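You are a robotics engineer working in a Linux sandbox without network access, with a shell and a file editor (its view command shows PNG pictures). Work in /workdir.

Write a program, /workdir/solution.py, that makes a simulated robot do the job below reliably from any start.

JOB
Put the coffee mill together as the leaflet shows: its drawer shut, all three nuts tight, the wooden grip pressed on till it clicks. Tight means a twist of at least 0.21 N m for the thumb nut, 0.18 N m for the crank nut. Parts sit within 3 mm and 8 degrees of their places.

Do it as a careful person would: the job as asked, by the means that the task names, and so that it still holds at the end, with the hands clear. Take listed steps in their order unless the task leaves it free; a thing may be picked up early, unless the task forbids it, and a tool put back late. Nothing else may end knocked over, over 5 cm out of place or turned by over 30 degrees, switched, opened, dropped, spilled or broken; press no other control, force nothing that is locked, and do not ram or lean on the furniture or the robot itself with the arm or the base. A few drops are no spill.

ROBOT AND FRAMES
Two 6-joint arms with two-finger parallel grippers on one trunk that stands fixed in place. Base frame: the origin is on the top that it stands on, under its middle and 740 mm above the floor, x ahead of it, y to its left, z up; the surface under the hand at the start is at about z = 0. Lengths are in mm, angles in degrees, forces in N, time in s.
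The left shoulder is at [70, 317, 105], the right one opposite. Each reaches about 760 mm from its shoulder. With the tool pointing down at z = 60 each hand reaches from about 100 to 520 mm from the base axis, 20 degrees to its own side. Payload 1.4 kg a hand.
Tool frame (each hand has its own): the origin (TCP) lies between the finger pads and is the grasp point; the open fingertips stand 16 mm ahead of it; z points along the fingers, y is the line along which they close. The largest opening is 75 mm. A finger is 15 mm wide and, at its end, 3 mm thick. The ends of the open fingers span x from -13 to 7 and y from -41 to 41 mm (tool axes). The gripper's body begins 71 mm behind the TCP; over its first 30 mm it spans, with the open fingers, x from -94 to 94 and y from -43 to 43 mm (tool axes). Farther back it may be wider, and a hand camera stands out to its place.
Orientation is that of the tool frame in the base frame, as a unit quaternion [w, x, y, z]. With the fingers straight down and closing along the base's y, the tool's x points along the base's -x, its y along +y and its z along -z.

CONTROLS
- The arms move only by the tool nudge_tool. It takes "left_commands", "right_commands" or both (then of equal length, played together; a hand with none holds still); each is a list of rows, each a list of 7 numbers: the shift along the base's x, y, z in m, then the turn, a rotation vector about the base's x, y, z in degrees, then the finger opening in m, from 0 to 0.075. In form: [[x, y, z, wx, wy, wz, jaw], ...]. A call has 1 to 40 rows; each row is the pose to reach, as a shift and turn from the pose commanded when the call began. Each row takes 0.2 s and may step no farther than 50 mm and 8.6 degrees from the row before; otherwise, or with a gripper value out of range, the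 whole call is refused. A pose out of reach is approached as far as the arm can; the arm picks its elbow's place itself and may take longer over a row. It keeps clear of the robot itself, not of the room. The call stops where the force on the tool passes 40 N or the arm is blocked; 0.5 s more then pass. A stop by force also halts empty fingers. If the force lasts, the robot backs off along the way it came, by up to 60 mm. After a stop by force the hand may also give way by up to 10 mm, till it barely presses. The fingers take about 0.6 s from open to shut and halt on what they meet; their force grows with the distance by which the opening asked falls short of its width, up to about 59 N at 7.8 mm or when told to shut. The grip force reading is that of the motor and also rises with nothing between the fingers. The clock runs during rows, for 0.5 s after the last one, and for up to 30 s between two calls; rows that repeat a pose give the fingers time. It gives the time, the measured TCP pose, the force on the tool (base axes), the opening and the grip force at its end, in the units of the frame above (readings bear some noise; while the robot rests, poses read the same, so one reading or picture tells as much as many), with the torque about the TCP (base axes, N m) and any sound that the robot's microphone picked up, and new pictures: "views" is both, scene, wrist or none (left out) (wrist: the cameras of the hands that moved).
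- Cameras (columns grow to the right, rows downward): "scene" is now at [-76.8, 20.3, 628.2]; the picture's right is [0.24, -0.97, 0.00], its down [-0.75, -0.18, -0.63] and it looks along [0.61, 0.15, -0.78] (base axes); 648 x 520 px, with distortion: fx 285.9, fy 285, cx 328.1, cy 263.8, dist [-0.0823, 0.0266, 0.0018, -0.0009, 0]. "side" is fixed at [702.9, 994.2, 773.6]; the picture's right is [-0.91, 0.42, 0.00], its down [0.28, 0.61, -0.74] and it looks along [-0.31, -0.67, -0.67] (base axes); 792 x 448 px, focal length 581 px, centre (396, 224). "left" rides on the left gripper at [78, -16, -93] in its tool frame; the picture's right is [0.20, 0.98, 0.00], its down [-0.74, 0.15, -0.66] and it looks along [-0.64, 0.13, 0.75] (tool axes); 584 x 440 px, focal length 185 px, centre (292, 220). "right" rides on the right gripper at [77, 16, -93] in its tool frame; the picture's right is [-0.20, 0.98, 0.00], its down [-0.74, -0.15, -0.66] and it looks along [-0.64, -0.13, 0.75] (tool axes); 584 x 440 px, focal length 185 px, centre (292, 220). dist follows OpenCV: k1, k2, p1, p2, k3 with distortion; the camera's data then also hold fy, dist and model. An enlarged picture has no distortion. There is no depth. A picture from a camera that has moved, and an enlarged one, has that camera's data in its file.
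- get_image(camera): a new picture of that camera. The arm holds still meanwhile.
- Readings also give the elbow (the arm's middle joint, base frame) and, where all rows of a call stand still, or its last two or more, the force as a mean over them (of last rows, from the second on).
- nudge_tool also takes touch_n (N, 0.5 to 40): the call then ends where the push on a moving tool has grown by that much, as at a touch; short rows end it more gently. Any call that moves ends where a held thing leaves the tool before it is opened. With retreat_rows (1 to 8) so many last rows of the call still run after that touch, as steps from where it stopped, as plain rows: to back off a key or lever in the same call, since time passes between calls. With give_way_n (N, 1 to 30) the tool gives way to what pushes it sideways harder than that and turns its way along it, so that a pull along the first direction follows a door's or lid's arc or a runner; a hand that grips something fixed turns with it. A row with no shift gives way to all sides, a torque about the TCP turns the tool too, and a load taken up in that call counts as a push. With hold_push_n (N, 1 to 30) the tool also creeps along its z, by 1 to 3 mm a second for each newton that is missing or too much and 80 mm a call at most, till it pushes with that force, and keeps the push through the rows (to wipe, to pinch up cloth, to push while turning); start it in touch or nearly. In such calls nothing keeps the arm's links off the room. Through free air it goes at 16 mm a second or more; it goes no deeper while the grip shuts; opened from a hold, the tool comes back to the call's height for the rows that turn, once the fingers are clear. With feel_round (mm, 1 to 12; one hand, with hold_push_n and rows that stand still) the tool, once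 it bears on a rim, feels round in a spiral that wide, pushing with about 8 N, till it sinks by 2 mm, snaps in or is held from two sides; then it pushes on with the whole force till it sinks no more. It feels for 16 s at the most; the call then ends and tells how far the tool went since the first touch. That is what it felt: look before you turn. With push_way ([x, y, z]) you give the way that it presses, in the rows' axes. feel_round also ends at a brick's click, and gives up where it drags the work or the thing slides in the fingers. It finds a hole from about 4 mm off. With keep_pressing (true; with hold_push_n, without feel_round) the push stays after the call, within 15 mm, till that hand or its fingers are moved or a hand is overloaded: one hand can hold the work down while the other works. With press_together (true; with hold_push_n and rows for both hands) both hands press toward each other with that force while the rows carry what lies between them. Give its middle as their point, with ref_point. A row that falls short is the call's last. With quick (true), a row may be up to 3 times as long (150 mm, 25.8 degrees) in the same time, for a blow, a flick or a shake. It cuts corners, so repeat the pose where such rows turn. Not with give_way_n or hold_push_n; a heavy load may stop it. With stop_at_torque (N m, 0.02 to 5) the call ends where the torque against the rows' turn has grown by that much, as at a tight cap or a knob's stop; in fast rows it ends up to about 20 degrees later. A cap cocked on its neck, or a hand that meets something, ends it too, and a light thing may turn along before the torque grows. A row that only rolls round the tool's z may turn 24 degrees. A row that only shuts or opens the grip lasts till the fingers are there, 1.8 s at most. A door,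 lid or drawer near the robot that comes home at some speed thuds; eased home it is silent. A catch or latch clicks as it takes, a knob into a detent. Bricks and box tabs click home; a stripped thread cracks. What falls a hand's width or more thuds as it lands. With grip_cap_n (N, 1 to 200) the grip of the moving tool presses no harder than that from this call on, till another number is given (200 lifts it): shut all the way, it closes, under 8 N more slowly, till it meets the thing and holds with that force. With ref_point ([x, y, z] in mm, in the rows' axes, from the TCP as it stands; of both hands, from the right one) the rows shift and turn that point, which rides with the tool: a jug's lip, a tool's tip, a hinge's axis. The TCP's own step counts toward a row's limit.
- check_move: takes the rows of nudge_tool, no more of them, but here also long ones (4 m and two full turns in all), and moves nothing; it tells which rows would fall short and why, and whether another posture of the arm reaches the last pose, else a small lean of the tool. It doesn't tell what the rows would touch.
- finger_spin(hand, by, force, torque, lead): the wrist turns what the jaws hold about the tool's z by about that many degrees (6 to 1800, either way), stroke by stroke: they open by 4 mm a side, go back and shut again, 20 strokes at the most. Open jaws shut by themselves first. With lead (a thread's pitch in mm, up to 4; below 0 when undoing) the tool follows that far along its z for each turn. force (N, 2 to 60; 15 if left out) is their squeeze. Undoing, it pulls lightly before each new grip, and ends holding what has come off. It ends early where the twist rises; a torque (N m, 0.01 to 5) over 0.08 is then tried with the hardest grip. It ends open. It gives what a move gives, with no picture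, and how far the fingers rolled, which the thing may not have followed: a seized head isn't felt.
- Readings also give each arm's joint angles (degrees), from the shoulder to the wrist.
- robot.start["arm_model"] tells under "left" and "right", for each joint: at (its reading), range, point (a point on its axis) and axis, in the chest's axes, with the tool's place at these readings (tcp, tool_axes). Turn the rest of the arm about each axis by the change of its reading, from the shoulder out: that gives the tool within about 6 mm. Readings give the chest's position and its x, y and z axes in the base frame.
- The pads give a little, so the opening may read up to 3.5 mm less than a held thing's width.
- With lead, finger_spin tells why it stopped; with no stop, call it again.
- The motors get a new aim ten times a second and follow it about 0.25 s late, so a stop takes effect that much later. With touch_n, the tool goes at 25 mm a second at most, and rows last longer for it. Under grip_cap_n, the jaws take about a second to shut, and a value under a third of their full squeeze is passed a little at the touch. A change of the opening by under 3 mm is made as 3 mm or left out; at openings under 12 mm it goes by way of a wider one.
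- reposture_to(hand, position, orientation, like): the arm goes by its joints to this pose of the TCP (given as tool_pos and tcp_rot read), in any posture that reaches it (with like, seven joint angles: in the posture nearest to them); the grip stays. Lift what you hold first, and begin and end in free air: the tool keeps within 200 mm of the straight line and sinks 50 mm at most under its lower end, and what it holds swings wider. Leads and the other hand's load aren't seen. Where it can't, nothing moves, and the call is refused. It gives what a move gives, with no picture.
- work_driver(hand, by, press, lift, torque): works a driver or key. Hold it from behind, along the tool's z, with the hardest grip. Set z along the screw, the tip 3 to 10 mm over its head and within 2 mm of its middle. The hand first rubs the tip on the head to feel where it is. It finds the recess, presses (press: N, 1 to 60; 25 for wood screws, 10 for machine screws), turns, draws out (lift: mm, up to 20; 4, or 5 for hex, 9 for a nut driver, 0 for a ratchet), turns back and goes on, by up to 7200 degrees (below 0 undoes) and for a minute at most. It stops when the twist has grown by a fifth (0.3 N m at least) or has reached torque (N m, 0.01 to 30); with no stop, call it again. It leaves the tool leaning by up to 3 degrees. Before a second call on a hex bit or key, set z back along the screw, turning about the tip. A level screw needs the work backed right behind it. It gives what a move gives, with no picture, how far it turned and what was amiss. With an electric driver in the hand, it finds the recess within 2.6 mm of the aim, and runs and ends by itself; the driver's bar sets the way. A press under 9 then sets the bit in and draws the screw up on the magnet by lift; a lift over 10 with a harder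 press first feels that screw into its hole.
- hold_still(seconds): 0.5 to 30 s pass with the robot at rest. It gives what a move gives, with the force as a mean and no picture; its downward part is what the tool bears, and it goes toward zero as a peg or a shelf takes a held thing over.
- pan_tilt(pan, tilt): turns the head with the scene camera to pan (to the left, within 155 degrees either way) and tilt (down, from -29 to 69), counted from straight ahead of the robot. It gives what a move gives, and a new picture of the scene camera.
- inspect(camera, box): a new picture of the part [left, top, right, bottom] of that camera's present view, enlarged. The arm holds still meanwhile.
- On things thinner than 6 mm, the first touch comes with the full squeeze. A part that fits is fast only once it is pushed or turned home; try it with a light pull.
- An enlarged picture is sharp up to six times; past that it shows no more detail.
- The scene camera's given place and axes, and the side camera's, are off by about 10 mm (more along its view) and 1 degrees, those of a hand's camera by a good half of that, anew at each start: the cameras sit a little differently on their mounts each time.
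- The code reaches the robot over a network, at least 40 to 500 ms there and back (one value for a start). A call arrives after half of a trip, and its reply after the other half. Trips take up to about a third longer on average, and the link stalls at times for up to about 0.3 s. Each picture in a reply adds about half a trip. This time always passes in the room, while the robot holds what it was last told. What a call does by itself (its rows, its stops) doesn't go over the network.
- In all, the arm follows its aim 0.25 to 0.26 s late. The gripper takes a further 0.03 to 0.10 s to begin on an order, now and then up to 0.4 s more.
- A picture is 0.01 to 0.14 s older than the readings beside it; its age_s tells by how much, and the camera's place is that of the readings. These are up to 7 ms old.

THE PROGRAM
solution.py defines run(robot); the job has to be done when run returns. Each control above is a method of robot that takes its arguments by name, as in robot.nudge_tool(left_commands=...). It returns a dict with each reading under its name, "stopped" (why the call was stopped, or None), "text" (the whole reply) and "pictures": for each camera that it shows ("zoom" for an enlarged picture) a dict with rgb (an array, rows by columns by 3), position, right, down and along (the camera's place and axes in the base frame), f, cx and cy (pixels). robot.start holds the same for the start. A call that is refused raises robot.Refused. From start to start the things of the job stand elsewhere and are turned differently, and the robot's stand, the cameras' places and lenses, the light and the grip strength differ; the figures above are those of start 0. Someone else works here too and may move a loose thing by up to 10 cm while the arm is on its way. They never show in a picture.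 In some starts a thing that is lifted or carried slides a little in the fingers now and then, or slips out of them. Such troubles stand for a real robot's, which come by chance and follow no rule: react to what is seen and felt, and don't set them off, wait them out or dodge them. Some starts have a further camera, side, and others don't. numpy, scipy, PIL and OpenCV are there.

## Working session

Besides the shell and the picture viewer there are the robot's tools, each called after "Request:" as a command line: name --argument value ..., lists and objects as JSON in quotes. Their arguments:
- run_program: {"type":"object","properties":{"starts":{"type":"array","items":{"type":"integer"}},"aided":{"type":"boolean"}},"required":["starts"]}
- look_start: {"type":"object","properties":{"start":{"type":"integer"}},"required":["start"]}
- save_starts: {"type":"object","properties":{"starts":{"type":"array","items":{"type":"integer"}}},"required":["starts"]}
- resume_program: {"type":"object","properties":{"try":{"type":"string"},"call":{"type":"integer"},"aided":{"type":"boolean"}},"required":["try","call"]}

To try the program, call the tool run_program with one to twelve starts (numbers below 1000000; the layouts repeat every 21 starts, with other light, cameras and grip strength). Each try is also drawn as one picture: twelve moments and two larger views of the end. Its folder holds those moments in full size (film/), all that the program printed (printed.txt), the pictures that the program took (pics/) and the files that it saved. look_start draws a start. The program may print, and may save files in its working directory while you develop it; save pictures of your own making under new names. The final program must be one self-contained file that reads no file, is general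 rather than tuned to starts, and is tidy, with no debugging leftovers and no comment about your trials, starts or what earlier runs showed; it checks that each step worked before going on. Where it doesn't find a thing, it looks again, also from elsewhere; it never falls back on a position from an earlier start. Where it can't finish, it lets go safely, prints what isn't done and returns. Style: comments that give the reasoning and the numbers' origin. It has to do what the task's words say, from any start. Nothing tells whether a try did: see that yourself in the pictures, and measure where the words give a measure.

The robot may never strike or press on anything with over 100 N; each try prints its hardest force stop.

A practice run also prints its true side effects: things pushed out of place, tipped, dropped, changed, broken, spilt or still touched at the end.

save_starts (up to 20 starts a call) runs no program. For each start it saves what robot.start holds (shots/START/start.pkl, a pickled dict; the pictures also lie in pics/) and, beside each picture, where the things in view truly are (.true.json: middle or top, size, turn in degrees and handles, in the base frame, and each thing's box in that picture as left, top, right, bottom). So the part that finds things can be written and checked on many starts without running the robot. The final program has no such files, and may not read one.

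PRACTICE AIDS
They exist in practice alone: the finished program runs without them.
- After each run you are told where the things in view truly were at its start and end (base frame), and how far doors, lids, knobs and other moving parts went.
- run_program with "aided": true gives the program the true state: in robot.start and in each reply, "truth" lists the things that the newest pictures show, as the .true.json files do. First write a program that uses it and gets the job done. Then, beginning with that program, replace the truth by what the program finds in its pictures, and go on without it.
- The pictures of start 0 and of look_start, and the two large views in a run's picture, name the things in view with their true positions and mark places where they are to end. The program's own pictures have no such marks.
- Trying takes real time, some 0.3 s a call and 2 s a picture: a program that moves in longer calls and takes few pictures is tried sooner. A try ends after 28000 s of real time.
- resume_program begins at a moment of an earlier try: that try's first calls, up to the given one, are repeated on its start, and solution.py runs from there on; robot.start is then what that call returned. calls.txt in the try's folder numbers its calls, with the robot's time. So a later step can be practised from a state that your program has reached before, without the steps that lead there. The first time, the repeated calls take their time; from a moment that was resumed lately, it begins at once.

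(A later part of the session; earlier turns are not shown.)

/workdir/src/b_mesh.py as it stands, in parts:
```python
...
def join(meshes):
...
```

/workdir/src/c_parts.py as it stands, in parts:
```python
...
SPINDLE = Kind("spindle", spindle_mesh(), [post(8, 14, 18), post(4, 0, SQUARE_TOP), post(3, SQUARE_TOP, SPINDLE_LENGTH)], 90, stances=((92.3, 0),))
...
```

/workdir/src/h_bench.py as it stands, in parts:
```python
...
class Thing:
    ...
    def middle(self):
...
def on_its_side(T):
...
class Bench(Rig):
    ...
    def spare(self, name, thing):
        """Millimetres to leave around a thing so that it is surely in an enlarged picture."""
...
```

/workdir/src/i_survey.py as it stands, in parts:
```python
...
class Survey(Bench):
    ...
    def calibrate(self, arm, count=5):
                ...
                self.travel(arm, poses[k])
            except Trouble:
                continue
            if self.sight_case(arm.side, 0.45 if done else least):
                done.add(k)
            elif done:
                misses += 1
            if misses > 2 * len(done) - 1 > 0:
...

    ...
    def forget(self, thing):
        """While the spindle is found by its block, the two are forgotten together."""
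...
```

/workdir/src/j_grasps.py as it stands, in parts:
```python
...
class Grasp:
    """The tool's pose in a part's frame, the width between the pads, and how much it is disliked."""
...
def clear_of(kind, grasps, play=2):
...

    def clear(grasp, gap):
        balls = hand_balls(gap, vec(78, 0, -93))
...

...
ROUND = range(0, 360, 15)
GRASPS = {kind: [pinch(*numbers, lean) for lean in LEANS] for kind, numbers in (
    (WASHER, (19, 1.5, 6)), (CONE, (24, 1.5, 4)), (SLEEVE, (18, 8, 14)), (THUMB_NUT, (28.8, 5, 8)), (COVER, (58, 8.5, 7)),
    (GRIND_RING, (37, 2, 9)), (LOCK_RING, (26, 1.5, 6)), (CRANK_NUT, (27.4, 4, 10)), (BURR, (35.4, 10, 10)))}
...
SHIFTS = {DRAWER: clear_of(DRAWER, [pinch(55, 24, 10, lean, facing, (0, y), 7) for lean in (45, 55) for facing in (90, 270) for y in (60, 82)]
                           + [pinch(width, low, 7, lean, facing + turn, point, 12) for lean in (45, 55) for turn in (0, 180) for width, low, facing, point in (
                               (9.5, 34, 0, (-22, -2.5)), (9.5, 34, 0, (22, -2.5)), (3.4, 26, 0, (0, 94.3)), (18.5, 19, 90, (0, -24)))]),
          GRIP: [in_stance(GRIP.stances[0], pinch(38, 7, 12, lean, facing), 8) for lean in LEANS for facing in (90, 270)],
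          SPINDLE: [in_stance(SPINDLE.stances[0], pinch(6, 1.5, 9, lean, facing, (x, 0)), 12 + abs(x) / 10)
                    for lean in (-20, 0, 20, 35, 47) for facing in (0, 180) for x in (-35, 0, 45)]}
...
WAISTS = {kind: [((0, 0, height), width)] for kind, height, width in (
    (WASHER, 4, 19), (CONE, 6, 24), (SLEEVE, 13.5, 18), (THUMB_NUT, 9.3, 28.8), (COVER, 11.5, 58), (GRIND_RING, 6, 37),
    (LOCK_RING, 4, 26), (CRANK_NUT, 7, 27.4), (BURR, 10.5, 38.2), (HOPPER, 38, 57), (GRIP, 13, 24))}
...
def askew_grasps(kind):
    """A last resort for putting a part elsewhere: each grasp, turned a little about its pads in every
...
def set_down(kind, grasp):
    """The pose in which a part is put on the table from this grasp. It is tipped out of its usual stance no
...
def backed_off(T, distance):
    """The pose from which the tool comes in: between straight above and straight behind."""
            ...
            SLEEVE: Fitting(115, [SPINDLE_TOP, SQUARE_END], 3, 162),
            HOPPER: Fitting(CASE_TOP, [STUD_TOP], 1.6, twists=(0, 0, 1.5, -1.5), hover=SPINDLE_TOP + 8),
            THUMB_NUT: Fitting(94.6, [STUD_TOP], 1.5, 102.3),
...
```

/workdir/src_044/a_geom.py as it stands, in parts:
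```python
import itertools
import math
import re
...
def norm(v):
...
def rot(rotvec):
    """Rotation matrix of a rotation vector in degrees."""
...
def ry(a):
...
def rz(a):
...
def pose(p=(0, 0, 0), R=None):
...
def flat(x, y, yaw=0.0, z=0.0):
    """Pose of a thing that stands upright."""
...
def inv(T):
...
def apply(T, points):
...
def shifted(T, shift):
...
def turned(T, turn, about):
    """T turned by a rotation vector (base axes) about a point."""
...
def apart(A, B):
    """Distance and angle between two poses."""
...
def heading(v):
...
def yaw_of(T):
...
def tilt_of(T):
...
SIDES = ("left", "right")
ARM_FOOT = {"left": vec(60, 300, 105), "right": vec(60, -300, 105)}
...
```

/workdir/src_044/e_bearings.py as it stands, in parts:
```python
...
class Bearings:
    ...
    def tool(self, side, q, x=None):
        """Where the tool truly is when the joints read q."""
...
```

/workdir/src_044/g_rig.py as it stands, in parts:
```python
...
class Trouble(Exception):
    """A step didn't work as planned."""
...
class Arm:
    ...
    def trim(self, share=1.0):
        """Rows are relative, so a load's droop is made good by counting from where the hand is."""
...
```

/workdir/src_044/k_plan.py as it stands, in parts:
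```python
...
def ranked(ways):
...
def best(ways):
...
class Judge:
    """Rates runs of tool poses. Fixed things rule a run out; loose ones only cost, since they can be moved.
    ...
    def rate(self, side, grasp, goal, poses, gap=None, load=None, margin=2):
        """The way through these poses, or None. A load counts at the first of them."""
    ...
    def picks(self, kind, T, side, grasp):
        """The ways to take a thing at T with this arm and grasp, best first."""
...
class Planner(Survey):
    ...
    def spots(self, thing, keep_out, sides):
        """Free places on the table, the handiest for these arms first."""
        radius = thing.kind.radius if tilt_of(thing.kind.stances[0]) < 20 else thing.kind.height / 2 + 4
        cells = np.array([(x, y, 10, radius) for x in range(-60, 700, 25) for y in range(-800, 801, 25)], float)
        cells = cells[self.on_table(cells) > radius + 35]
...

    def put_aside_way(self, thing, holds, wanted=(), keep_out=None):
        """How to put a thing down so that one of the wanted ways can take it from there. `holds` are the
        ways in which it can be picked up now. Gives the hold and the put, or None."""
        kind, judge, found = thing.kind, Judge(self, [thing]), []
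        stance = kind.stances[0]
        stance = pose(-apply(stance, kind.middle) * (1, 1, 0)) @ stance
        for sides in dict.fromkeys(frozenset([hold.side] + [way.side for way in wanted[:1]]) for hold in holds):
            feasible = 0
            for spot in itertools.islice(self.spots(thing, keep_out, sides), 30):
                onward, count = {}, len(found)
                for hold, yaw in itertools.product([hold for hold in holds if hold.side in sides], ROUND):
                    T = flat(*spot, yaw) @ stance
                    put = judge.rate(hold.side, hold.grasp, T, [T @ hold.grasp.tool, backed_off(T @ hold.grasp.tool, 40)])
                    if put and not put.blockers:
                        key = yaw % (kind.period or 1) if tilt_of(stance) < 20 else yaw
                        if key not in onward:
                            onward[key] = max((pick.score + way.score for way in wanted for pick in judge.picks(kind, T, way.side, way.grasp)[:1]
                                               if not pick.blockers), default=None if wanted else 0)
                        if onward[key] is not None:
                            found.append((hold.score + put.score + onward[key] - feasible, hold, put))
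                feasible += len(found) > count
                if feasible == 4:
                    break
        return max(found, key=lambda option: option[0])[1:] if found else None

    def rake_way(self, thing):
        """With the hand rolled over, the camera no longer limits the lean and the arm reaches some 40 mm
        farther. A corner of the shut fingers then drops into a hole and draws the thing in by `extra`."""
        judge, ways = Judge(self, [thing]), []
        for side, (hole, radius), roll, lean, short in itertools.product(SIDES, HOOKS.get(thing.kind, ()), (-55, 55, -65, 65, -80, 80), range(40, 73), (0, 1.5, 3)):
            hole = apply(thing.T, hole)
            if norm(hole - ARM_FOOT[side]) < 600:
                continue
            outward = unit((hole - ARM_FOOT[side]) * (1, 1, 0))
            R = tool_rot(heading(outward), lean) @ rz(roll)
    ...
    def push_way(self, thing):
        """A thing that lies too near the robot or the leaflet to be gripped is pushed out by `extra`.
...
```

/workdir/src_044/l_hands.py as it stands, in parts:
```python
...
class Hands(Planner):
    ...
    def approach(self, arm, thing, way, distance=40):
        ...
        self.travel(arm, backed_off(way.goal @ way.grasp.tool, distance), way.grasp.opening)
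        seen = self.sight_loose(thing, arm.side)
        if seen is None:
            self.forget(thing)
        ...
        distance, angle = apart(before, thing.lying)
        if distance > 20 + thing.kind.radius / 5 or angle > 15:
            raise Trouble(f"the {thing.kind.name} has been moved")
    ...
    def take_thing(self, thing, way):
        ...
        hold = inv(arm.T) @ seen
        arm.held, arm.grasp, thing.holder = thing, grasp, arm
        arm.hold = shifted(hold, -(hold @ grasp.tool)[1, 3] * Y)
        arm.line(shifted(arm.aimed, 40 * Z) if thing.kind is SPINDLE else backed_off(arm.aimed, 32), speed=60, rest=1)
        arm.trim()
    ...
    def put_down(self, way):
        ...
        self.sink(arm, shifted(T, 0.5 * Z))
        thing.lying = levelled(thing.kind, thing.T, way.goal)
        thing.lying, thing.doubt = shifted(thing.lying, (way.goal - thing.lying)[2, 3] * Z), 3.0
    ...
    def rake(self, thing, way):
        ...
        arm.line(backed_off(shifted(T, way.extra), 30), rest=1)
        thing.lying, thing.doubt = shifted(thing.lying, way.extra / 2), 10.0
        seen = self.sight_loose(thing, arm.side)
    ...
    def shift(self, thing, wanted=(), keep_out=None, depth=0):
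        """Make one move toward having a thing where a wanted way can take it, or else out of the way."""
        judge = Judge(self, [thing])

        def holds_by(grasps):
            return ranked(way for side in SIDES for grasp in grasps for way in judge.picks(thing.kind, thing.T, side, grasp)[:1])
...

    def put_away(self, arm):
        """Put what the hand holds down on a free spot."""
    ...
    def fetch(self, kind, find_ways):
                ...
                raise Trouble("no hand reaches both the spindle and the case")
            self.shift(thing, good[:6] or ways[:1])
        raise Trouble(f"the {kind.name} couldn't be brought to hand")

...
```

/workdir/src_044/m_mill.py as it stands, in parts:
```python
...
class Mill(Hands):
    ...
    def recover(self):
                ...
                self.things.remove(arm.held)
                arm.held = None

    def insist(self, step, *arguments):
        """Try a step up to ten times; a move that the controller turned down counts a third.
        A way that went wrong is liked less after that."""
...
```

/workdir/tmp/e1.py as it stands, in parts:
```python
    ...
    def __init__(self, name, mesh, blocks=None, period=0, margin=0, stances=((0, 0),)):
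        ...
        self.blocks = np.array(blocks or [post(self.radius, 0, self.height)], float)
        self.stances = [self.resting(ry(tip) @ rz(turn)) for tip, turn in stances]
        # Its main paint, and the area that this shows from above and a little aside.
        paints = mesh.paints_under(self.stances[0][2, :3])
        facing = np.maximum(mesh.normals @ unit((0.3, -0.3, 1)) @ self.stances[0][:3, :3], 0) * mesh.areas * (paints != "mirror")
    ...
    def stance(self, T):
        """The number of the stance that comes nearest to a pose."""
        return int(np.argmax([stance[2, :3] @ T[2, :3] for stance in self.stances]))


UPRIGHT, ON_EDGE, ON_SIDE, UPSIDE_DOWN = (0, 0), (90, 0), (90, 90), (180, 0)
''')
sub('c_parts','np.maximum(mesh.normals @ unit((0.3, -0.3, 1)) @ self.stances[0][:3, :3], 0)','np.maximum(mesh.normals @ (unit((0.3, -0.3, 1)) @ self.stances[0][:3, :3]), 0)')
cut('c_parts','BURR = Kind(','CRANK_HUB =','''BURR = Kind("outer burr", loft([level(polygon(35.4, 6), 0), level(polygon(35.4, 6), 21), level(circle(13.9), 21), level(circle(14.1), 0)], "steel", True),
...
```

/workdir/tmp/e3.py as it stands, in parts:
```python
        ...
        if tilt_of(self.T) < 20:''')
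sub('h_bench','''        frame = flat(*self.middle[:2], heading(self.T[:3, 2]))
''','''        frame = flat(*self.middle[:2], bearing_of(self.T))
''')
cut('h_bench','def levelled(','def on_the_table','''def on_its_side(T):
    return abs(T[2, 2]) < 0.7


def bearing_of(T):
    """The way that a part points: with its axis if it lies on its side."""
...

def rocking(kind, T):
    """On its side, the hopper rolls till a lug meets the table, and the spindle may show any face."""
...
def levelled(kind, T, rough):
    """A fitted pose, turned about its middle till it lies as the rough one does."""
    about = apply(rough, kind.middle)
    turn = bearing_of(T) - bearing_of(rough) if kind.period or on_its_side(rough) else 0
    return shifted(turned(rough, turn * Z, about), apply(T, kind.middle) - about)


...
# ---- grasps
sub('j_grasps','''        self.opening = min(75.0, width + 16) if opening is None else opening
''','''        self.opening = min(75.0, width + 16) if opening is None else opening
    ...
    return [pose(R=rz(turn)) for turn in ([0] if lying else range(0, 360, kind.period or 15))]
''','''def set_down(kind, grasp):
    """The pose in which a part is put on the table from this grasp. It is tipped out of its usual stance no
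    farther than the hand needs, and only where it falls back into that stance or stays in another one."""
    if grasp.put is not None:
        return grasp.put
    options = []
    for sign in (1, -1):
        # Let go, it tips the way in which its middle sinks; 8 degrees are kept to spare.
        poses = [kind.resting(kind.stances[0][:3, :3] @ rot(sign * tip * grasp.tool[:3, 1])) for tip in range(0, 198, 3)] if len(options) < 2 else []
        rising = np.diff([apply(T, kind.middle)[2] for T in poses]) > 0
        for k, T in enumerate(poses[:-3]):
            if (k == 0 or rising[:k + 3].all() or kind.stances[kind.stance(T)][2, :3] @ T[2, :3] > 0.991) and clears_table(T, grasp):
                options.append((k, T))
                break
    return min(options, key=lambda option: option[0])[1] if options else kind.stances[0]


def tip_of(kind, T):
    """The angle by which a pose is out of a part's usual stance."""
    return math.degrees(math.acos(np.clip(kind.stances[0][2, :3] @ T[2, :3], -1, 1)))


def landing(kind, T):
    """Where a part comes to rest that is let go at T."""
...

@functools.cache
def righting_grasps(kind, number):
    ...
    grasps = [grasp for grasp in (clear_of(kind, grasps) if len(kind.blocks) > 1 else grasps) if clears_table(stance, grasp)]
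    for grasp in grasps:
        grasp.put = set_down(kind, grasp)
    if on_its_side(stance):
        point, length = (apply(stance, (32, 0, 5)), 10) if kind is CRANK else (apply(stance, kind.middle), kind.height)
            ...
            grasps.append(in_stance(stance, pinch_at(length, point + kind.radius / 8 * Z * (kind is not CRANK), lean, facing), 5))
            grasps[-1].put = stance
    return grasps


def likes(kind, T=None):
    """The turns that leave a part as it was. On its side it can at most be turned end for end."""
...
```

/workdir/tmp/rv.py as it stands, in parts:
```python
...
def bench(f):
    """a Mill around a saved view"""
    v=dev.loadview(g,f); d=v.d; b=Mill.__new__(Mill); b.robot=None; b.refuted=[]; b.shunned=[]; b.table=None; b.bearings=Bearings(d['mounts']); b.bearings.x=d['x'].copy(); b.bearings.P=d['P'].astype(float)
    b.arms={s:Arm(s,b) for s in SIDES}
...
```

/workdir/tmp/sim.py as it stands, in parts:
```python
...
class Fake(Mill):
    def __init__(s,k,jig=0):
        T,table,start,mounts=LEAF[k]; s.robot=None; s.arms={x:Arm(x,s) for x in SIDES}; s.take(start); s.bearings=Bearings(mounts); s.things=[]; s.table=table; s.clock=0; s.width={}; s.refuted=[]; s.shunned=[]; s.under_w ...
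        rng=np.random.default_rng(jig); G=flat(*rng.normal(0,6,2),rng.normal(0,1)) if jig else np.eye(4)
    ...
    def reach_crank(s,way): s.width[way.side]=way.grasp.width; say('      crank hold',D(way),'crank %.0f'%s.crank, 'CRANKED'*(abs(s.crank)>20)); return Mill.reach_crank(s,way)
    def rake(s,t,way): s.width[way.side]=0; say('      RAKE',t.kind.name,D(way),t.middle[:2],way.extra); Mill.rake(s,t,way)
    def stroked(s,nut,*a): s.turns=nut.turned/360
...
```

```bash
cd /workdir && cat > tmp/e4.py <<'EOF'
from tmp.ed import *
sub('a_geom','import itertools\n','import functools\nimport itertools\n')
sub('c_parts','''        self.stances = [self.resting(ry(tip) @ rz(turn)) for tip, turn in stances]
''','''        self.stances = [self.resting(ry(tip) @ rz(turn)) for tip, turn in stances]
        self.ups = np.array([[stance[2, :3] @ rz(turn) for turn in range(0, 360, period or 5)] for stance in self.stances])
''')
sub('c_parts','''        """The number of the stance that comes nearest to a pose."""
        return int(np.argmax([stance[2, :3] @ T[2, :3] for stance in self.stances]))
''','''        """The number of the stance that comes nearest to a pose."""
        return int(np.argmin(self.tips(T)))

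    def tips(self, T):
        """The angle by which a pose is tipped out of each stance."""
        return np.degrees(np.arccos(np.clip((self.ups @ T[2, :3]).max(1), -1, 1)))
''')
cut('h_bench','def bearing_of(','def rocking')
sub('h_bench','''        frame = flat(*self.middle[:2], bearing_of(self.T))
''','''        frame = flat(*self.middle[:2], heading(self.T[:3, 2]))
''')
sub('h_bench','''    about = apply(rough, kind.middle)
    turn = bearing_of(T) - bearing_of(rough) if kind.period or on_its_side(rough) else 0
    return shifted(turned(rough, turn * Z, about), apply(T, kind.middle) - about)
''','''    about, axis = apply(rough, kind.middle), 2 * on_its_side(rough)
    turn = heading(T[:3, axis]) - heading(rough[:3, axis]) if kind.period or axis else 0
    return shifted(turned(rough, turn * Z, about), apply(T, kind.middle) - about)


def set_like(kind, T, rough):
    """A pose, levelled and put as low as the rough one."""
    T = levelled(kind, T, rough)
    return shifted(T, (rough - T)[2, 3] * Z)
''')
sub('h_bench','    return abs(T[2, 2]) < 0.7','    return bool(abs(T[2, 2]) < 0.7)')
cut('j_grasps','def set_down(','@functools','''def set_down(kind, grasp):
    """The pose in which a part is put on the table from this grasp. It is tipped out of its usual stance no
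    farther than the hand needs, and only where it falls back into that stance or stays in another one."""
    usual, options = kind.stances[0], []
    if grasp.put is not None:
        return grasp.put
    for sign in () if clears_table(usual, grasp) else (1, -1):
        poses = [kind.resting(usual[:3, :3] @ rot(sign * tip * grasp.tool[:3, 1])) for tip in range(0, 195, 3)]
        # Let go, it tips the way in which its middle sinks; 9 degrees are kept to spare.
        rising = np.diff([apply(T, kind.middle)[2] for T in poses]) > 0
        for k, T in enumerate(poses):
            falls_back, off = rising[:k + 3].all(), kind.tips(T).min()
            if (falls_back or off < 8) and clears_table(T, grasp):
                options.append((3 * k + 2 * off * (not falls_back), T))
    return min(options, key=lambda option: option[0])[1] if options else usual


def landing(kind, T):
    """Where a part comes to rest that is set down at T."""
    return set_like(kind, T, kind.stances[kind.stance(T) if kind.tips(T).min() < 8 else 0])


''')
sub('j_grasps','''    for grasp in grasps:
        grasp.put = set_down(kind, grasp)
''','''    for grasp in grasps:
        grasp.put = set_down(kind, grasp)
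''')
sub('j_grasps','''            grasps[-1].put = stance
    return grasps
''','''            grasps[-1].put = stance
    for grasp in grasps:
        grasp.cost += kind.tips(grasp.put)[0] / 4
    return grasps
''')
sub('j_grasps','twists=(0, 0, 1.5, -1.5), hover','twists=(0, 0, 1.5, -1.5, 0, 3, -3), hover')
# ---- planner
sub('k_plan','''        radius = thing.kind.radius if tilt_of(thing.kind.stances[0]) < 20 else thing.kind.height / 2 + 4
''','''        radius = max(thing.kind.radius, thing.kind.height / 2 + 4)
''')
cut('k_plan','    def put_aside_way(','    def rake_way','''    def put_aside_way(self, thing, holds, wanted=(), keep_out=None):
        """How to put a thing down so that one of the wanted ways can take it from there. `holds` are the
        ways in which it can be picked up now. Gives the hold and the put, or None."""
        kind, judge, found = thing.kind, Judge(self, [thing]), []
        puts = {hold: set_down(kind, hold.grasp) for hold in holds}

        def worth(T, sides):
            """Of the best way to go on from where it comes to rest; if that is on its side, it has to be righted next."""
            number = kind.stance(T)
            takes = [(way.side, way.grasp, way.score) for way in wanted] if number == 0 else [
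                (side, grasp, 0) for side in sides for grasp in righting_grasps(kind, number) if kind.tips(grasp.put)[0] < kind.tips(T)[0] - 20]
            return max((pick.score + score for side, grasp, score in takes for pick in judge.picks(kind, T, side, grasp)[:1]
                        if not pick.blockers), default=None)

        for sides in dict.fromkeys(frozenset([hold.side] + [way.side for way in wanted[:1]]) for hold in holds):
            feasible = 0
            for spot in itertools.islice(self.spots(thing, keep_out, sides), 40):
                onward, count = {}, len(found)
                for hold, yaw in itertools.product([hold for hold in holds if hold.side in sides], ROUND):
                    T = flat(*spot, yaw) @ puts[hold]
                    put = judge.rate(hold.side, hold.grasp, T, [T @ hold.grasp.tool, backed_off(T @ hold.grasp.tool, 40)])
                    if put and not put.blockers:
                        T = landing(kind, T)
                        key = kind.stance(T), round(heading(T[:3, 2])) if on_its_side(T) else round(yaw_of(T)) % (kind.period or 1)
                        if key not in onward:
                            onward[key] = worth(T, sides) if wanted else 0
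                        if onward[key] is not None:
                            found.append((hold.score + put.score + onward[key] - feasible, hold, put))
                feasible += len(found) > count
                if feasible == 4:
                    break
        return max(found, key=lambda option: option[0])[1:] if found else None

''')
# ---- hands
cut('l_hands','        seen = self.sight_loose(thing, arm.side)\n        if seen is None:','        if distance > 20 +','''        before, seen = thing.T, self.sight_loose(thing, arm.side)
        if seen is None:
            self.forget(thing)
            raise Trouble(f"the {thing.kind.name} isn't where it was")
        T = levelled(thing.kind, seen[1].T, thing.T)
        thing.lying, thing.doubt = set_like(thing.kind, T, thing.T), 3.0
        distance, angle = apart(before, thing.lying)
''')
sub('l_hands','''        arm.held, arm.grasp, thing.holder = thing, grasp, arm
''','''        arm.held, arm.grasp, thing.holder = thing, grasp, arm
        thing.tumbled, self.spindle_drawn = thing.toppled, self.spindle_drawn or thing.kind is SPINDLE
''')
sub('l_hands','thing.tumbled, self.spindle_drawn = thing.toppled, self','thing.tumbled, self.spindle_drawn = grasp.put is not None, self')
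cut('l_hands','        thing.lying = levelled(thing.kind, thing.T, way.goal)','    def rake','''        thing.lying, thing.doubt = set_like(thing.kind, thing.T, landing(thing.kind, way.goal)), 3.0
        thing.tumbled |= bool(thing.kind.tips(way.goal)[0] > 1)
        self.let_go(arm, more=14)
        arm.line(backed_off(arm.aimed, 35), rest=1)
        arm.trim()
        if thing.tumbled:
            self.look_after(thing, arm)

    def look_after(self, thing, arm):
        """See where a thing has got to that was pushed, or left to tip."""
        thing.doubt = 10.0
        seen = self.sight_loose(thing, arm.side)
        if not seen:
            self.forget(thing)
            raise Trouble(f"the {thing.kind.name} was lost from sight")
        self.lay(thing, *seen)

''')
cut('l_hands','        thing.lying, thing.doubt = shifted(thing.lying, way.extra / 2), 10.0','    def clear(','''        thing.lying = shifted(thing.lying, way.extra / 2)
        self.look_after(thing, arm)

''')
cut('l_hands','        judge = Judge(self, [thing])\n\n        def holds_by','    def put_away','''        kind, judge = thing.kind, Judge(self, [thing])

        def holds_by(grasps):
            return ranked(way for side in SIDES for grasp in grasps for way in judge.picks(kind, thing.T, side, grasp)[:1])

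        holds = holds_by(righting_grasps(kind, kind.stance(thing.T)) if thing.toppled else GRASPS[kind] + SHIFTS.get(kind, []))
        way = best(holds)
        if not way and not thing.toppled:
            way = min(norm(thing.middle - foot) for foot in ARM_FOOT.values()) > 560 and self.rake_way(thing)
            holds = [] if way else holds_by(askew_grasps(kind))
        way = way or best(holds) or self.push_way(thing)
        if way is None:
            raise Trouble(f"the {kind.name} is out of reach")
        if way.blockers:
            return self.clear(way, keep_out, depth)
        if not holds:
            return self.rake(thing, way)
        # The holds that leave it least tipped come first; a few of each arm's are enough to choose from.
        grades = {hold: kind.tips(hold.grasp.put)[0] // 12 if thing.toppled else 0 for hold in holds if not hold.blockers}
        for grade in sorted(set(grades.values())):
            few = [hold for side in SIDES for hold in [hold for hold in grades if hold.side == side and grades[hold] == grade][:4]]
            plan = self.put_aside_way(thing, few, wanted, keep_out) or self.put_aside_way(thing, few, (), keep_out)
            if plan:
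                self.vet(plan[1])
                self.take_thing(thing, plan[0])
                return self.put_down(plan[1])
        raise Trouble(f"there is no room for the {kind.name}")

''')
sub('l_hands','''            self.shift(thing, good[:6] or ways[:1])
''','''            self.shift(thing, [way for way in good if clears_table(kind.stances[0], way.grasp)][:6] or ways[:1])
''')
# ---- mill
sub('m_mill','''        except Trouble:
            self.rise(arm, fitting.hover - arm.held.T[2, 3])
            raise
''','''        except Trouble:
            # It may sit otherwise in the fingers than it seems to. As no way has this grasp, it is put down and taken anew.
            arm.grasp, arm.held.tumbled = Grasp(arm.grasp.width, inv(arm.hold)), True
            self.rise(arm, fitting.hover - arm.held.T[2, 3])
            raise
''')
sub('m_mill','''                arm.held = None

''','''                arm.held = None
                self.robot.hold_still(seconds=5)        # round parts roll on for some seconds

''')
EOF
python3 tmp/e4.py && sed -i 's/s.refuted=\[\]; s.shunned/s.refuted=[]; s.spindle_drawn=False; s.shunned/' tmp/sim.py && sed -i 's/b.refuted=\[\]; b.shunned/b.refuted=[]; b.spindle_drawn=True; b.shunned/' tmp/rv.py && cat > tmp/t1.py <<'EOF'
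from tmp.fake import *
for kind in WAISTS:
    for n in range(1,len(kind.stances)):
        t0=time.time(); gs=righting_grasps(kind,n); S=kind.stances[n]
        def lean(T): return math.degrees(math.atan2(-T[2,0],-T[2,2]))
        print(kind.name,'%.0f'%tilt_of(S),len(gs),'%.1fs'%(time.time()-t0),' '.join('%.0f>%.0f@%.0f%s'%(lean(S@x.tool),lean(x.put@x.tool),kind.tips(x.put)[0],'!'*(kind.stance(landing(kind,x.put))==0)) for x in gs if kind.tips(x.put)[0]<kind.tips(S)[0]-20))
print([round(math.degrees(math.acos(-x.tool[2,2]))) for x in GRASPS[SPINDLE]],[clears_table(SPINDLE.stances[0],x) for x in GRASPS[SPINDLE]])
for k in GRASPS: print(k.name,[int(clears_table(k.stances[0],x)) for x in GRASPS[k]+SHIFTS.get(k,[])].count(0),len(GRASPS[k]),end='; ')
EOF
./py tmp/t1.py
```

```text
thrust washer 90 52 0.2s 
cone burr 106 52 0.2s -38>47@21! -38>44@24! -33>46@27! -33>46@27! -26>47@33! -26>47@33! 33>-40@33! 33>-37@36! 41>-38@27! 41>-38@27! 47>-38@21! 47>-38@21!
cone burr 180 36 0.2s -38>37@105 -38>37@105 -38>37@105 -38>37@105 -33>42@105 -33>42@105 -33>42@105 -33>42@105 -26>46@108 -26>46@108 -26>46@108 -26>46@108 33>-39@108 33>-39@108 33>-39@108 33>-39@108 41>-34@105 41>-34@105 41>-34@105 41>-34@105 47>-28@105 47>-28@105 47>-28@105 47>-28@105
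sleeve 90 52 0.2s -38>49@3! -38>46@6! 47>-40@3! 47>-40@3!
thumb nut 90 52 0.3s -38>46@6! -38>46@6! -33>48@9! -33>45@12! -26>46@18! -26>46@18! -15>48@27! -15>45@30! -15>-42@63! -15>-39@66! 0>48@42! 0>48@42! 0>-42@48! 0>-39@51! 20>47@63! 20>47@63! 20>-40@30! 20>-40@30! 33>-39@18! 33>-39@18! 41>-40@9! 41>-37@12! 47>-40@3! 47>-37@6!
thumb nut 180 36 0.3s -38>49@93 -38>49@93 -38>49@93 -38>49@93 41>-43@96 41>-43@96 47>-40@93 47>-40@93 47>-40@93 47>-40@93
hopper cover 90 56 0.3s -38>46@6! -38>46@6! -33>48@9! -33>48@9! -26>49@15! -26>49@15! -26>-47@69! -26>-47@69! -15>51@24! -15>51@24! -15>-48@57! -15>-48@57! 0>51@39! 0>51@39! 0>-45@45! 0>-45@45! 20>53@57! 20>53@57! 20>-43@27! 20>-43@27! 33>54@69! 33>54@69! 33>-42@15! 33>-42@15! 41>-40@9! 41>-40@9! 47>-40@3! 47>-40@3! 53>-37@0! 53>-37@0!
hopper cover 180 36 0.3s -38>52@90 -38>52@90 -38>52@90 -38>52@90 -33>54@93 -33>54@93 -33>54@93 -33>54@93 41>-49@90 41>-49@90 41>-49@90 41>-49@90 47>-43@90 47>-43@90 47>-43@90 47>-43@90
grind ring 90 52 0.2s -38>43@9! -38>37@15! -33>45@12! -33>42@15! -26>46@18! -26>46@18! -15>48@27! -15>48@27! -15>-42@63! -15>-42@63! 0>48@42! 0>48@42! 0>-42@48! 0>-42@48! 20>50@60! 20>50@60! 20>-40@30! 20>-40@30! 33>-39@18! 33>-39@18! 41>-37@12! 41>-37@12! 47>-37@6! 47>-34@9!
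lock ring 90 52 0.2s -38>34@18! -38>25@27! -33>39@18! -33>27@30! -26>43@21! -26>34@30! -15>45@30! -15>42@33! -15>-39@66! -15>-39@66! 0>48@42! 0>45@45! 0>-39@51! 0>-39@51! 20>47@63! 20>47@63! 20>-37@33! 20>-37@33! 33>-36@21! 33>-36@21! 41>-37@12! 41>-28@21! 47>-34@9! 47>-22@21!
crank nut 90 52 0.2s -38>46@6! -38>37@15! -33>45@12! -33>42@15! -26>46@18! -26>46@18! -15>48@27! -15>45@30! 0>48@42! 0>48@42! 20>-40@30! 20>-40@30! 33>-39@18! 33>-39@18! 41>-37@12! 41>-37@12! 47>-37@6! 47>-37@6!
crank nut 180 36 0.2s -38>49@93 -38>46@96 -38>49@93 -38>46@96 47>-40@93 47>-40@93 47>-40@93 47>-40@93
outer burr 90 52 0.2s -38>46@6! -38>46@6! -33>48@9! -33>48@9! -26>49@15! -26>46@18! -15>48@27! -15>48@27! 0>51@39! 0>48@42! 0>-45@45! 0>-42@48! 20>-43@27! 20>-40@30! 33>-42@15! 33>-39@18! 41>-40@9! 41>-40@9! 47>-40@3! 47>-37@6!
hopper 90 46 0.1s -38>52@0! -38>52@0! -33>57@0! -33>57@0! -26>58@6! -26>58@6! -15>60@15! -15>60@15! 0>63@27! 0>60@30! 0>-60@30! 0>-57@33! 20>-55@15! 20>-55@15! 33>-54@3! 33>-54@3! 41>-49@0! 41>-49@0! 47>-43@0! 47>-43@0! 53>-37@0! 53>-37@0!
hopper 180 0 0.0s 
wooden grip 0 36 0.2s -38>48@0! -38>48@0! -33>46@6! -33>46@6! -26>48@12! -26>48@12! -15>49@21! -15>49@21! 0>-43@42! 0>-40@45! 0>50@36! 0>50@36! 20>-41@24! 20>-41@24! 33>-40@12! 33>-40@12! 41>-42@3! 41>-38@6! 47>-38@0! 47>-38@0!
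wooden grip 180 40 0.3s -38>48@9! -38>48@9! -33>49@12! -33>46@15! -26>50@18! -26>48@21! -15>50@30! -15>50@30! 0>53@42! 20>-44@30! 20>-44@30! 33>-43@18! 33>-40@21! 41>-41@12! 41>-41@12! 47>-41@6! 47>-38@9! 53>-42@0! 53>-39@3!
crank arm 90 33 0.1s -38>52@0! -38>49@3! -33>51@6! -33>51@6! -26>52@12! -26>52@12! -15>51@24! -15>51@24! 20>-46@24! 33>-45@12! 33>-45@12! 41>-46@3! 41>-43@6! 47>-43@0! 47>-43@0!
crank arm 90 33 0.1s -38>52@0! -38>49@3! -33>51@6! -33>51@6! -26>52@12! -26>52@12! -15>51@24! -15>51@24! 20>-46@24! 33>-45@12! 33>-45@12! 41>-46@3! 41>-43@6! 47>-43@0! 47>-43@0!
crank arm 170 25 0.2s 
[40, 55, 70, 10, 10, 25, 40, 55, 70, 57, 64, 72, 82] [np.False_, np.False_, np.False_, np.False_, np.False_, np.False_, np.False_, np.False_, np.False_, np.True_, np.True_, np.True_, np.True_]
thrust washer 0 8; cone burr 0 8; sleeve 0 8; thumb nut 0 8; hopper cover 0 9; grind ring 0 8; lock ring 0 8; crank nut 0 8; outer burr 0 9; spindle 9 13; hopper 0 96; crank arm 0 87; wooden grip 0 12; drawer 0 46; 
```

```bash
cd /workdir && wc -l src/*.py && cat mk && cat simall && cat tmp/t1.py
```

```text
   189 src/a_geom.py
    98 src/b_mesh.py
   158 src/c_parts.py
   299 src/d_vision.py
   175 src/d_wcolour.py
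   133 src/e_bearings.py
   202 src/f_room.py
   184 src/g_rig.py
   273 src/h_bench.py
   376 src/i_survey.py
   216 src/j_grasps.py
   346 src/k_plan.py
   286 src/l_hands.py
   513 src/m_mill.py
    59 src/x_basic.py
   129 src/x_dev.py
  3636 total
#!/bin/bash
cd /workdir; cat src/[a-w]_*.py src/x_dev.py "$@" > solution.py; python3 -m py_compile solution.py
#!/bin/bash
cd /workdir; A=(); B=(); i=0; for k in "$@"; do if ((i%2)); then B+=($k); else A+=($k); fi; i=$((i+1)); done
./py tmp/sim.py "${A[@]}" "" > tmp/o1.txt 2>/dev/null & ./py tmp/sim.py "${B[@]}" "" > tmp/o2.txt 2>/dev/null; wait; cat tmp/o1.txt tmp/o2.txt | sort -n | cut -c1-200
from tmp.fake import *
for kind in WAISTS:
    for n in range(1,len(kind.stances)):
        t0=time.time(); gs=righting_grasps(kind,n); S=kind.stances[n]
        def lean(T): return math.degrees(math.atan2(-T[2,0],-T[2,2]))
        print(kind.name,'%.0f'%tilt_of(S),len(gs),'%.1fs'%(time.time()-t0),' '.join('%.0f>%.0f@%.0f%s'%(lean(S@x.tool),lean(x.put@x.tool),kind.tips(x.put)[0],'!'*(kind.stance(landing(kind,x.put))==0)) for x in gs if kind.tips(x.put)[0]<kind.tips(S)[0]-20))
print([round(math.degrees(math.acos(-x.tool[2,2]))) for x in GRASPS[SPINDLE]],[clears_table(SPINDLE.stances[0],x) for x in GRASPS[SPINDLE]])
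for k in GRASPS: print(k.name,[int(clears_table(k.stances[0],x)) for x in GRASPS[k]+SHIFTS.get(k,[])].count(0),len(GRASPS[k]),end='; ')
```

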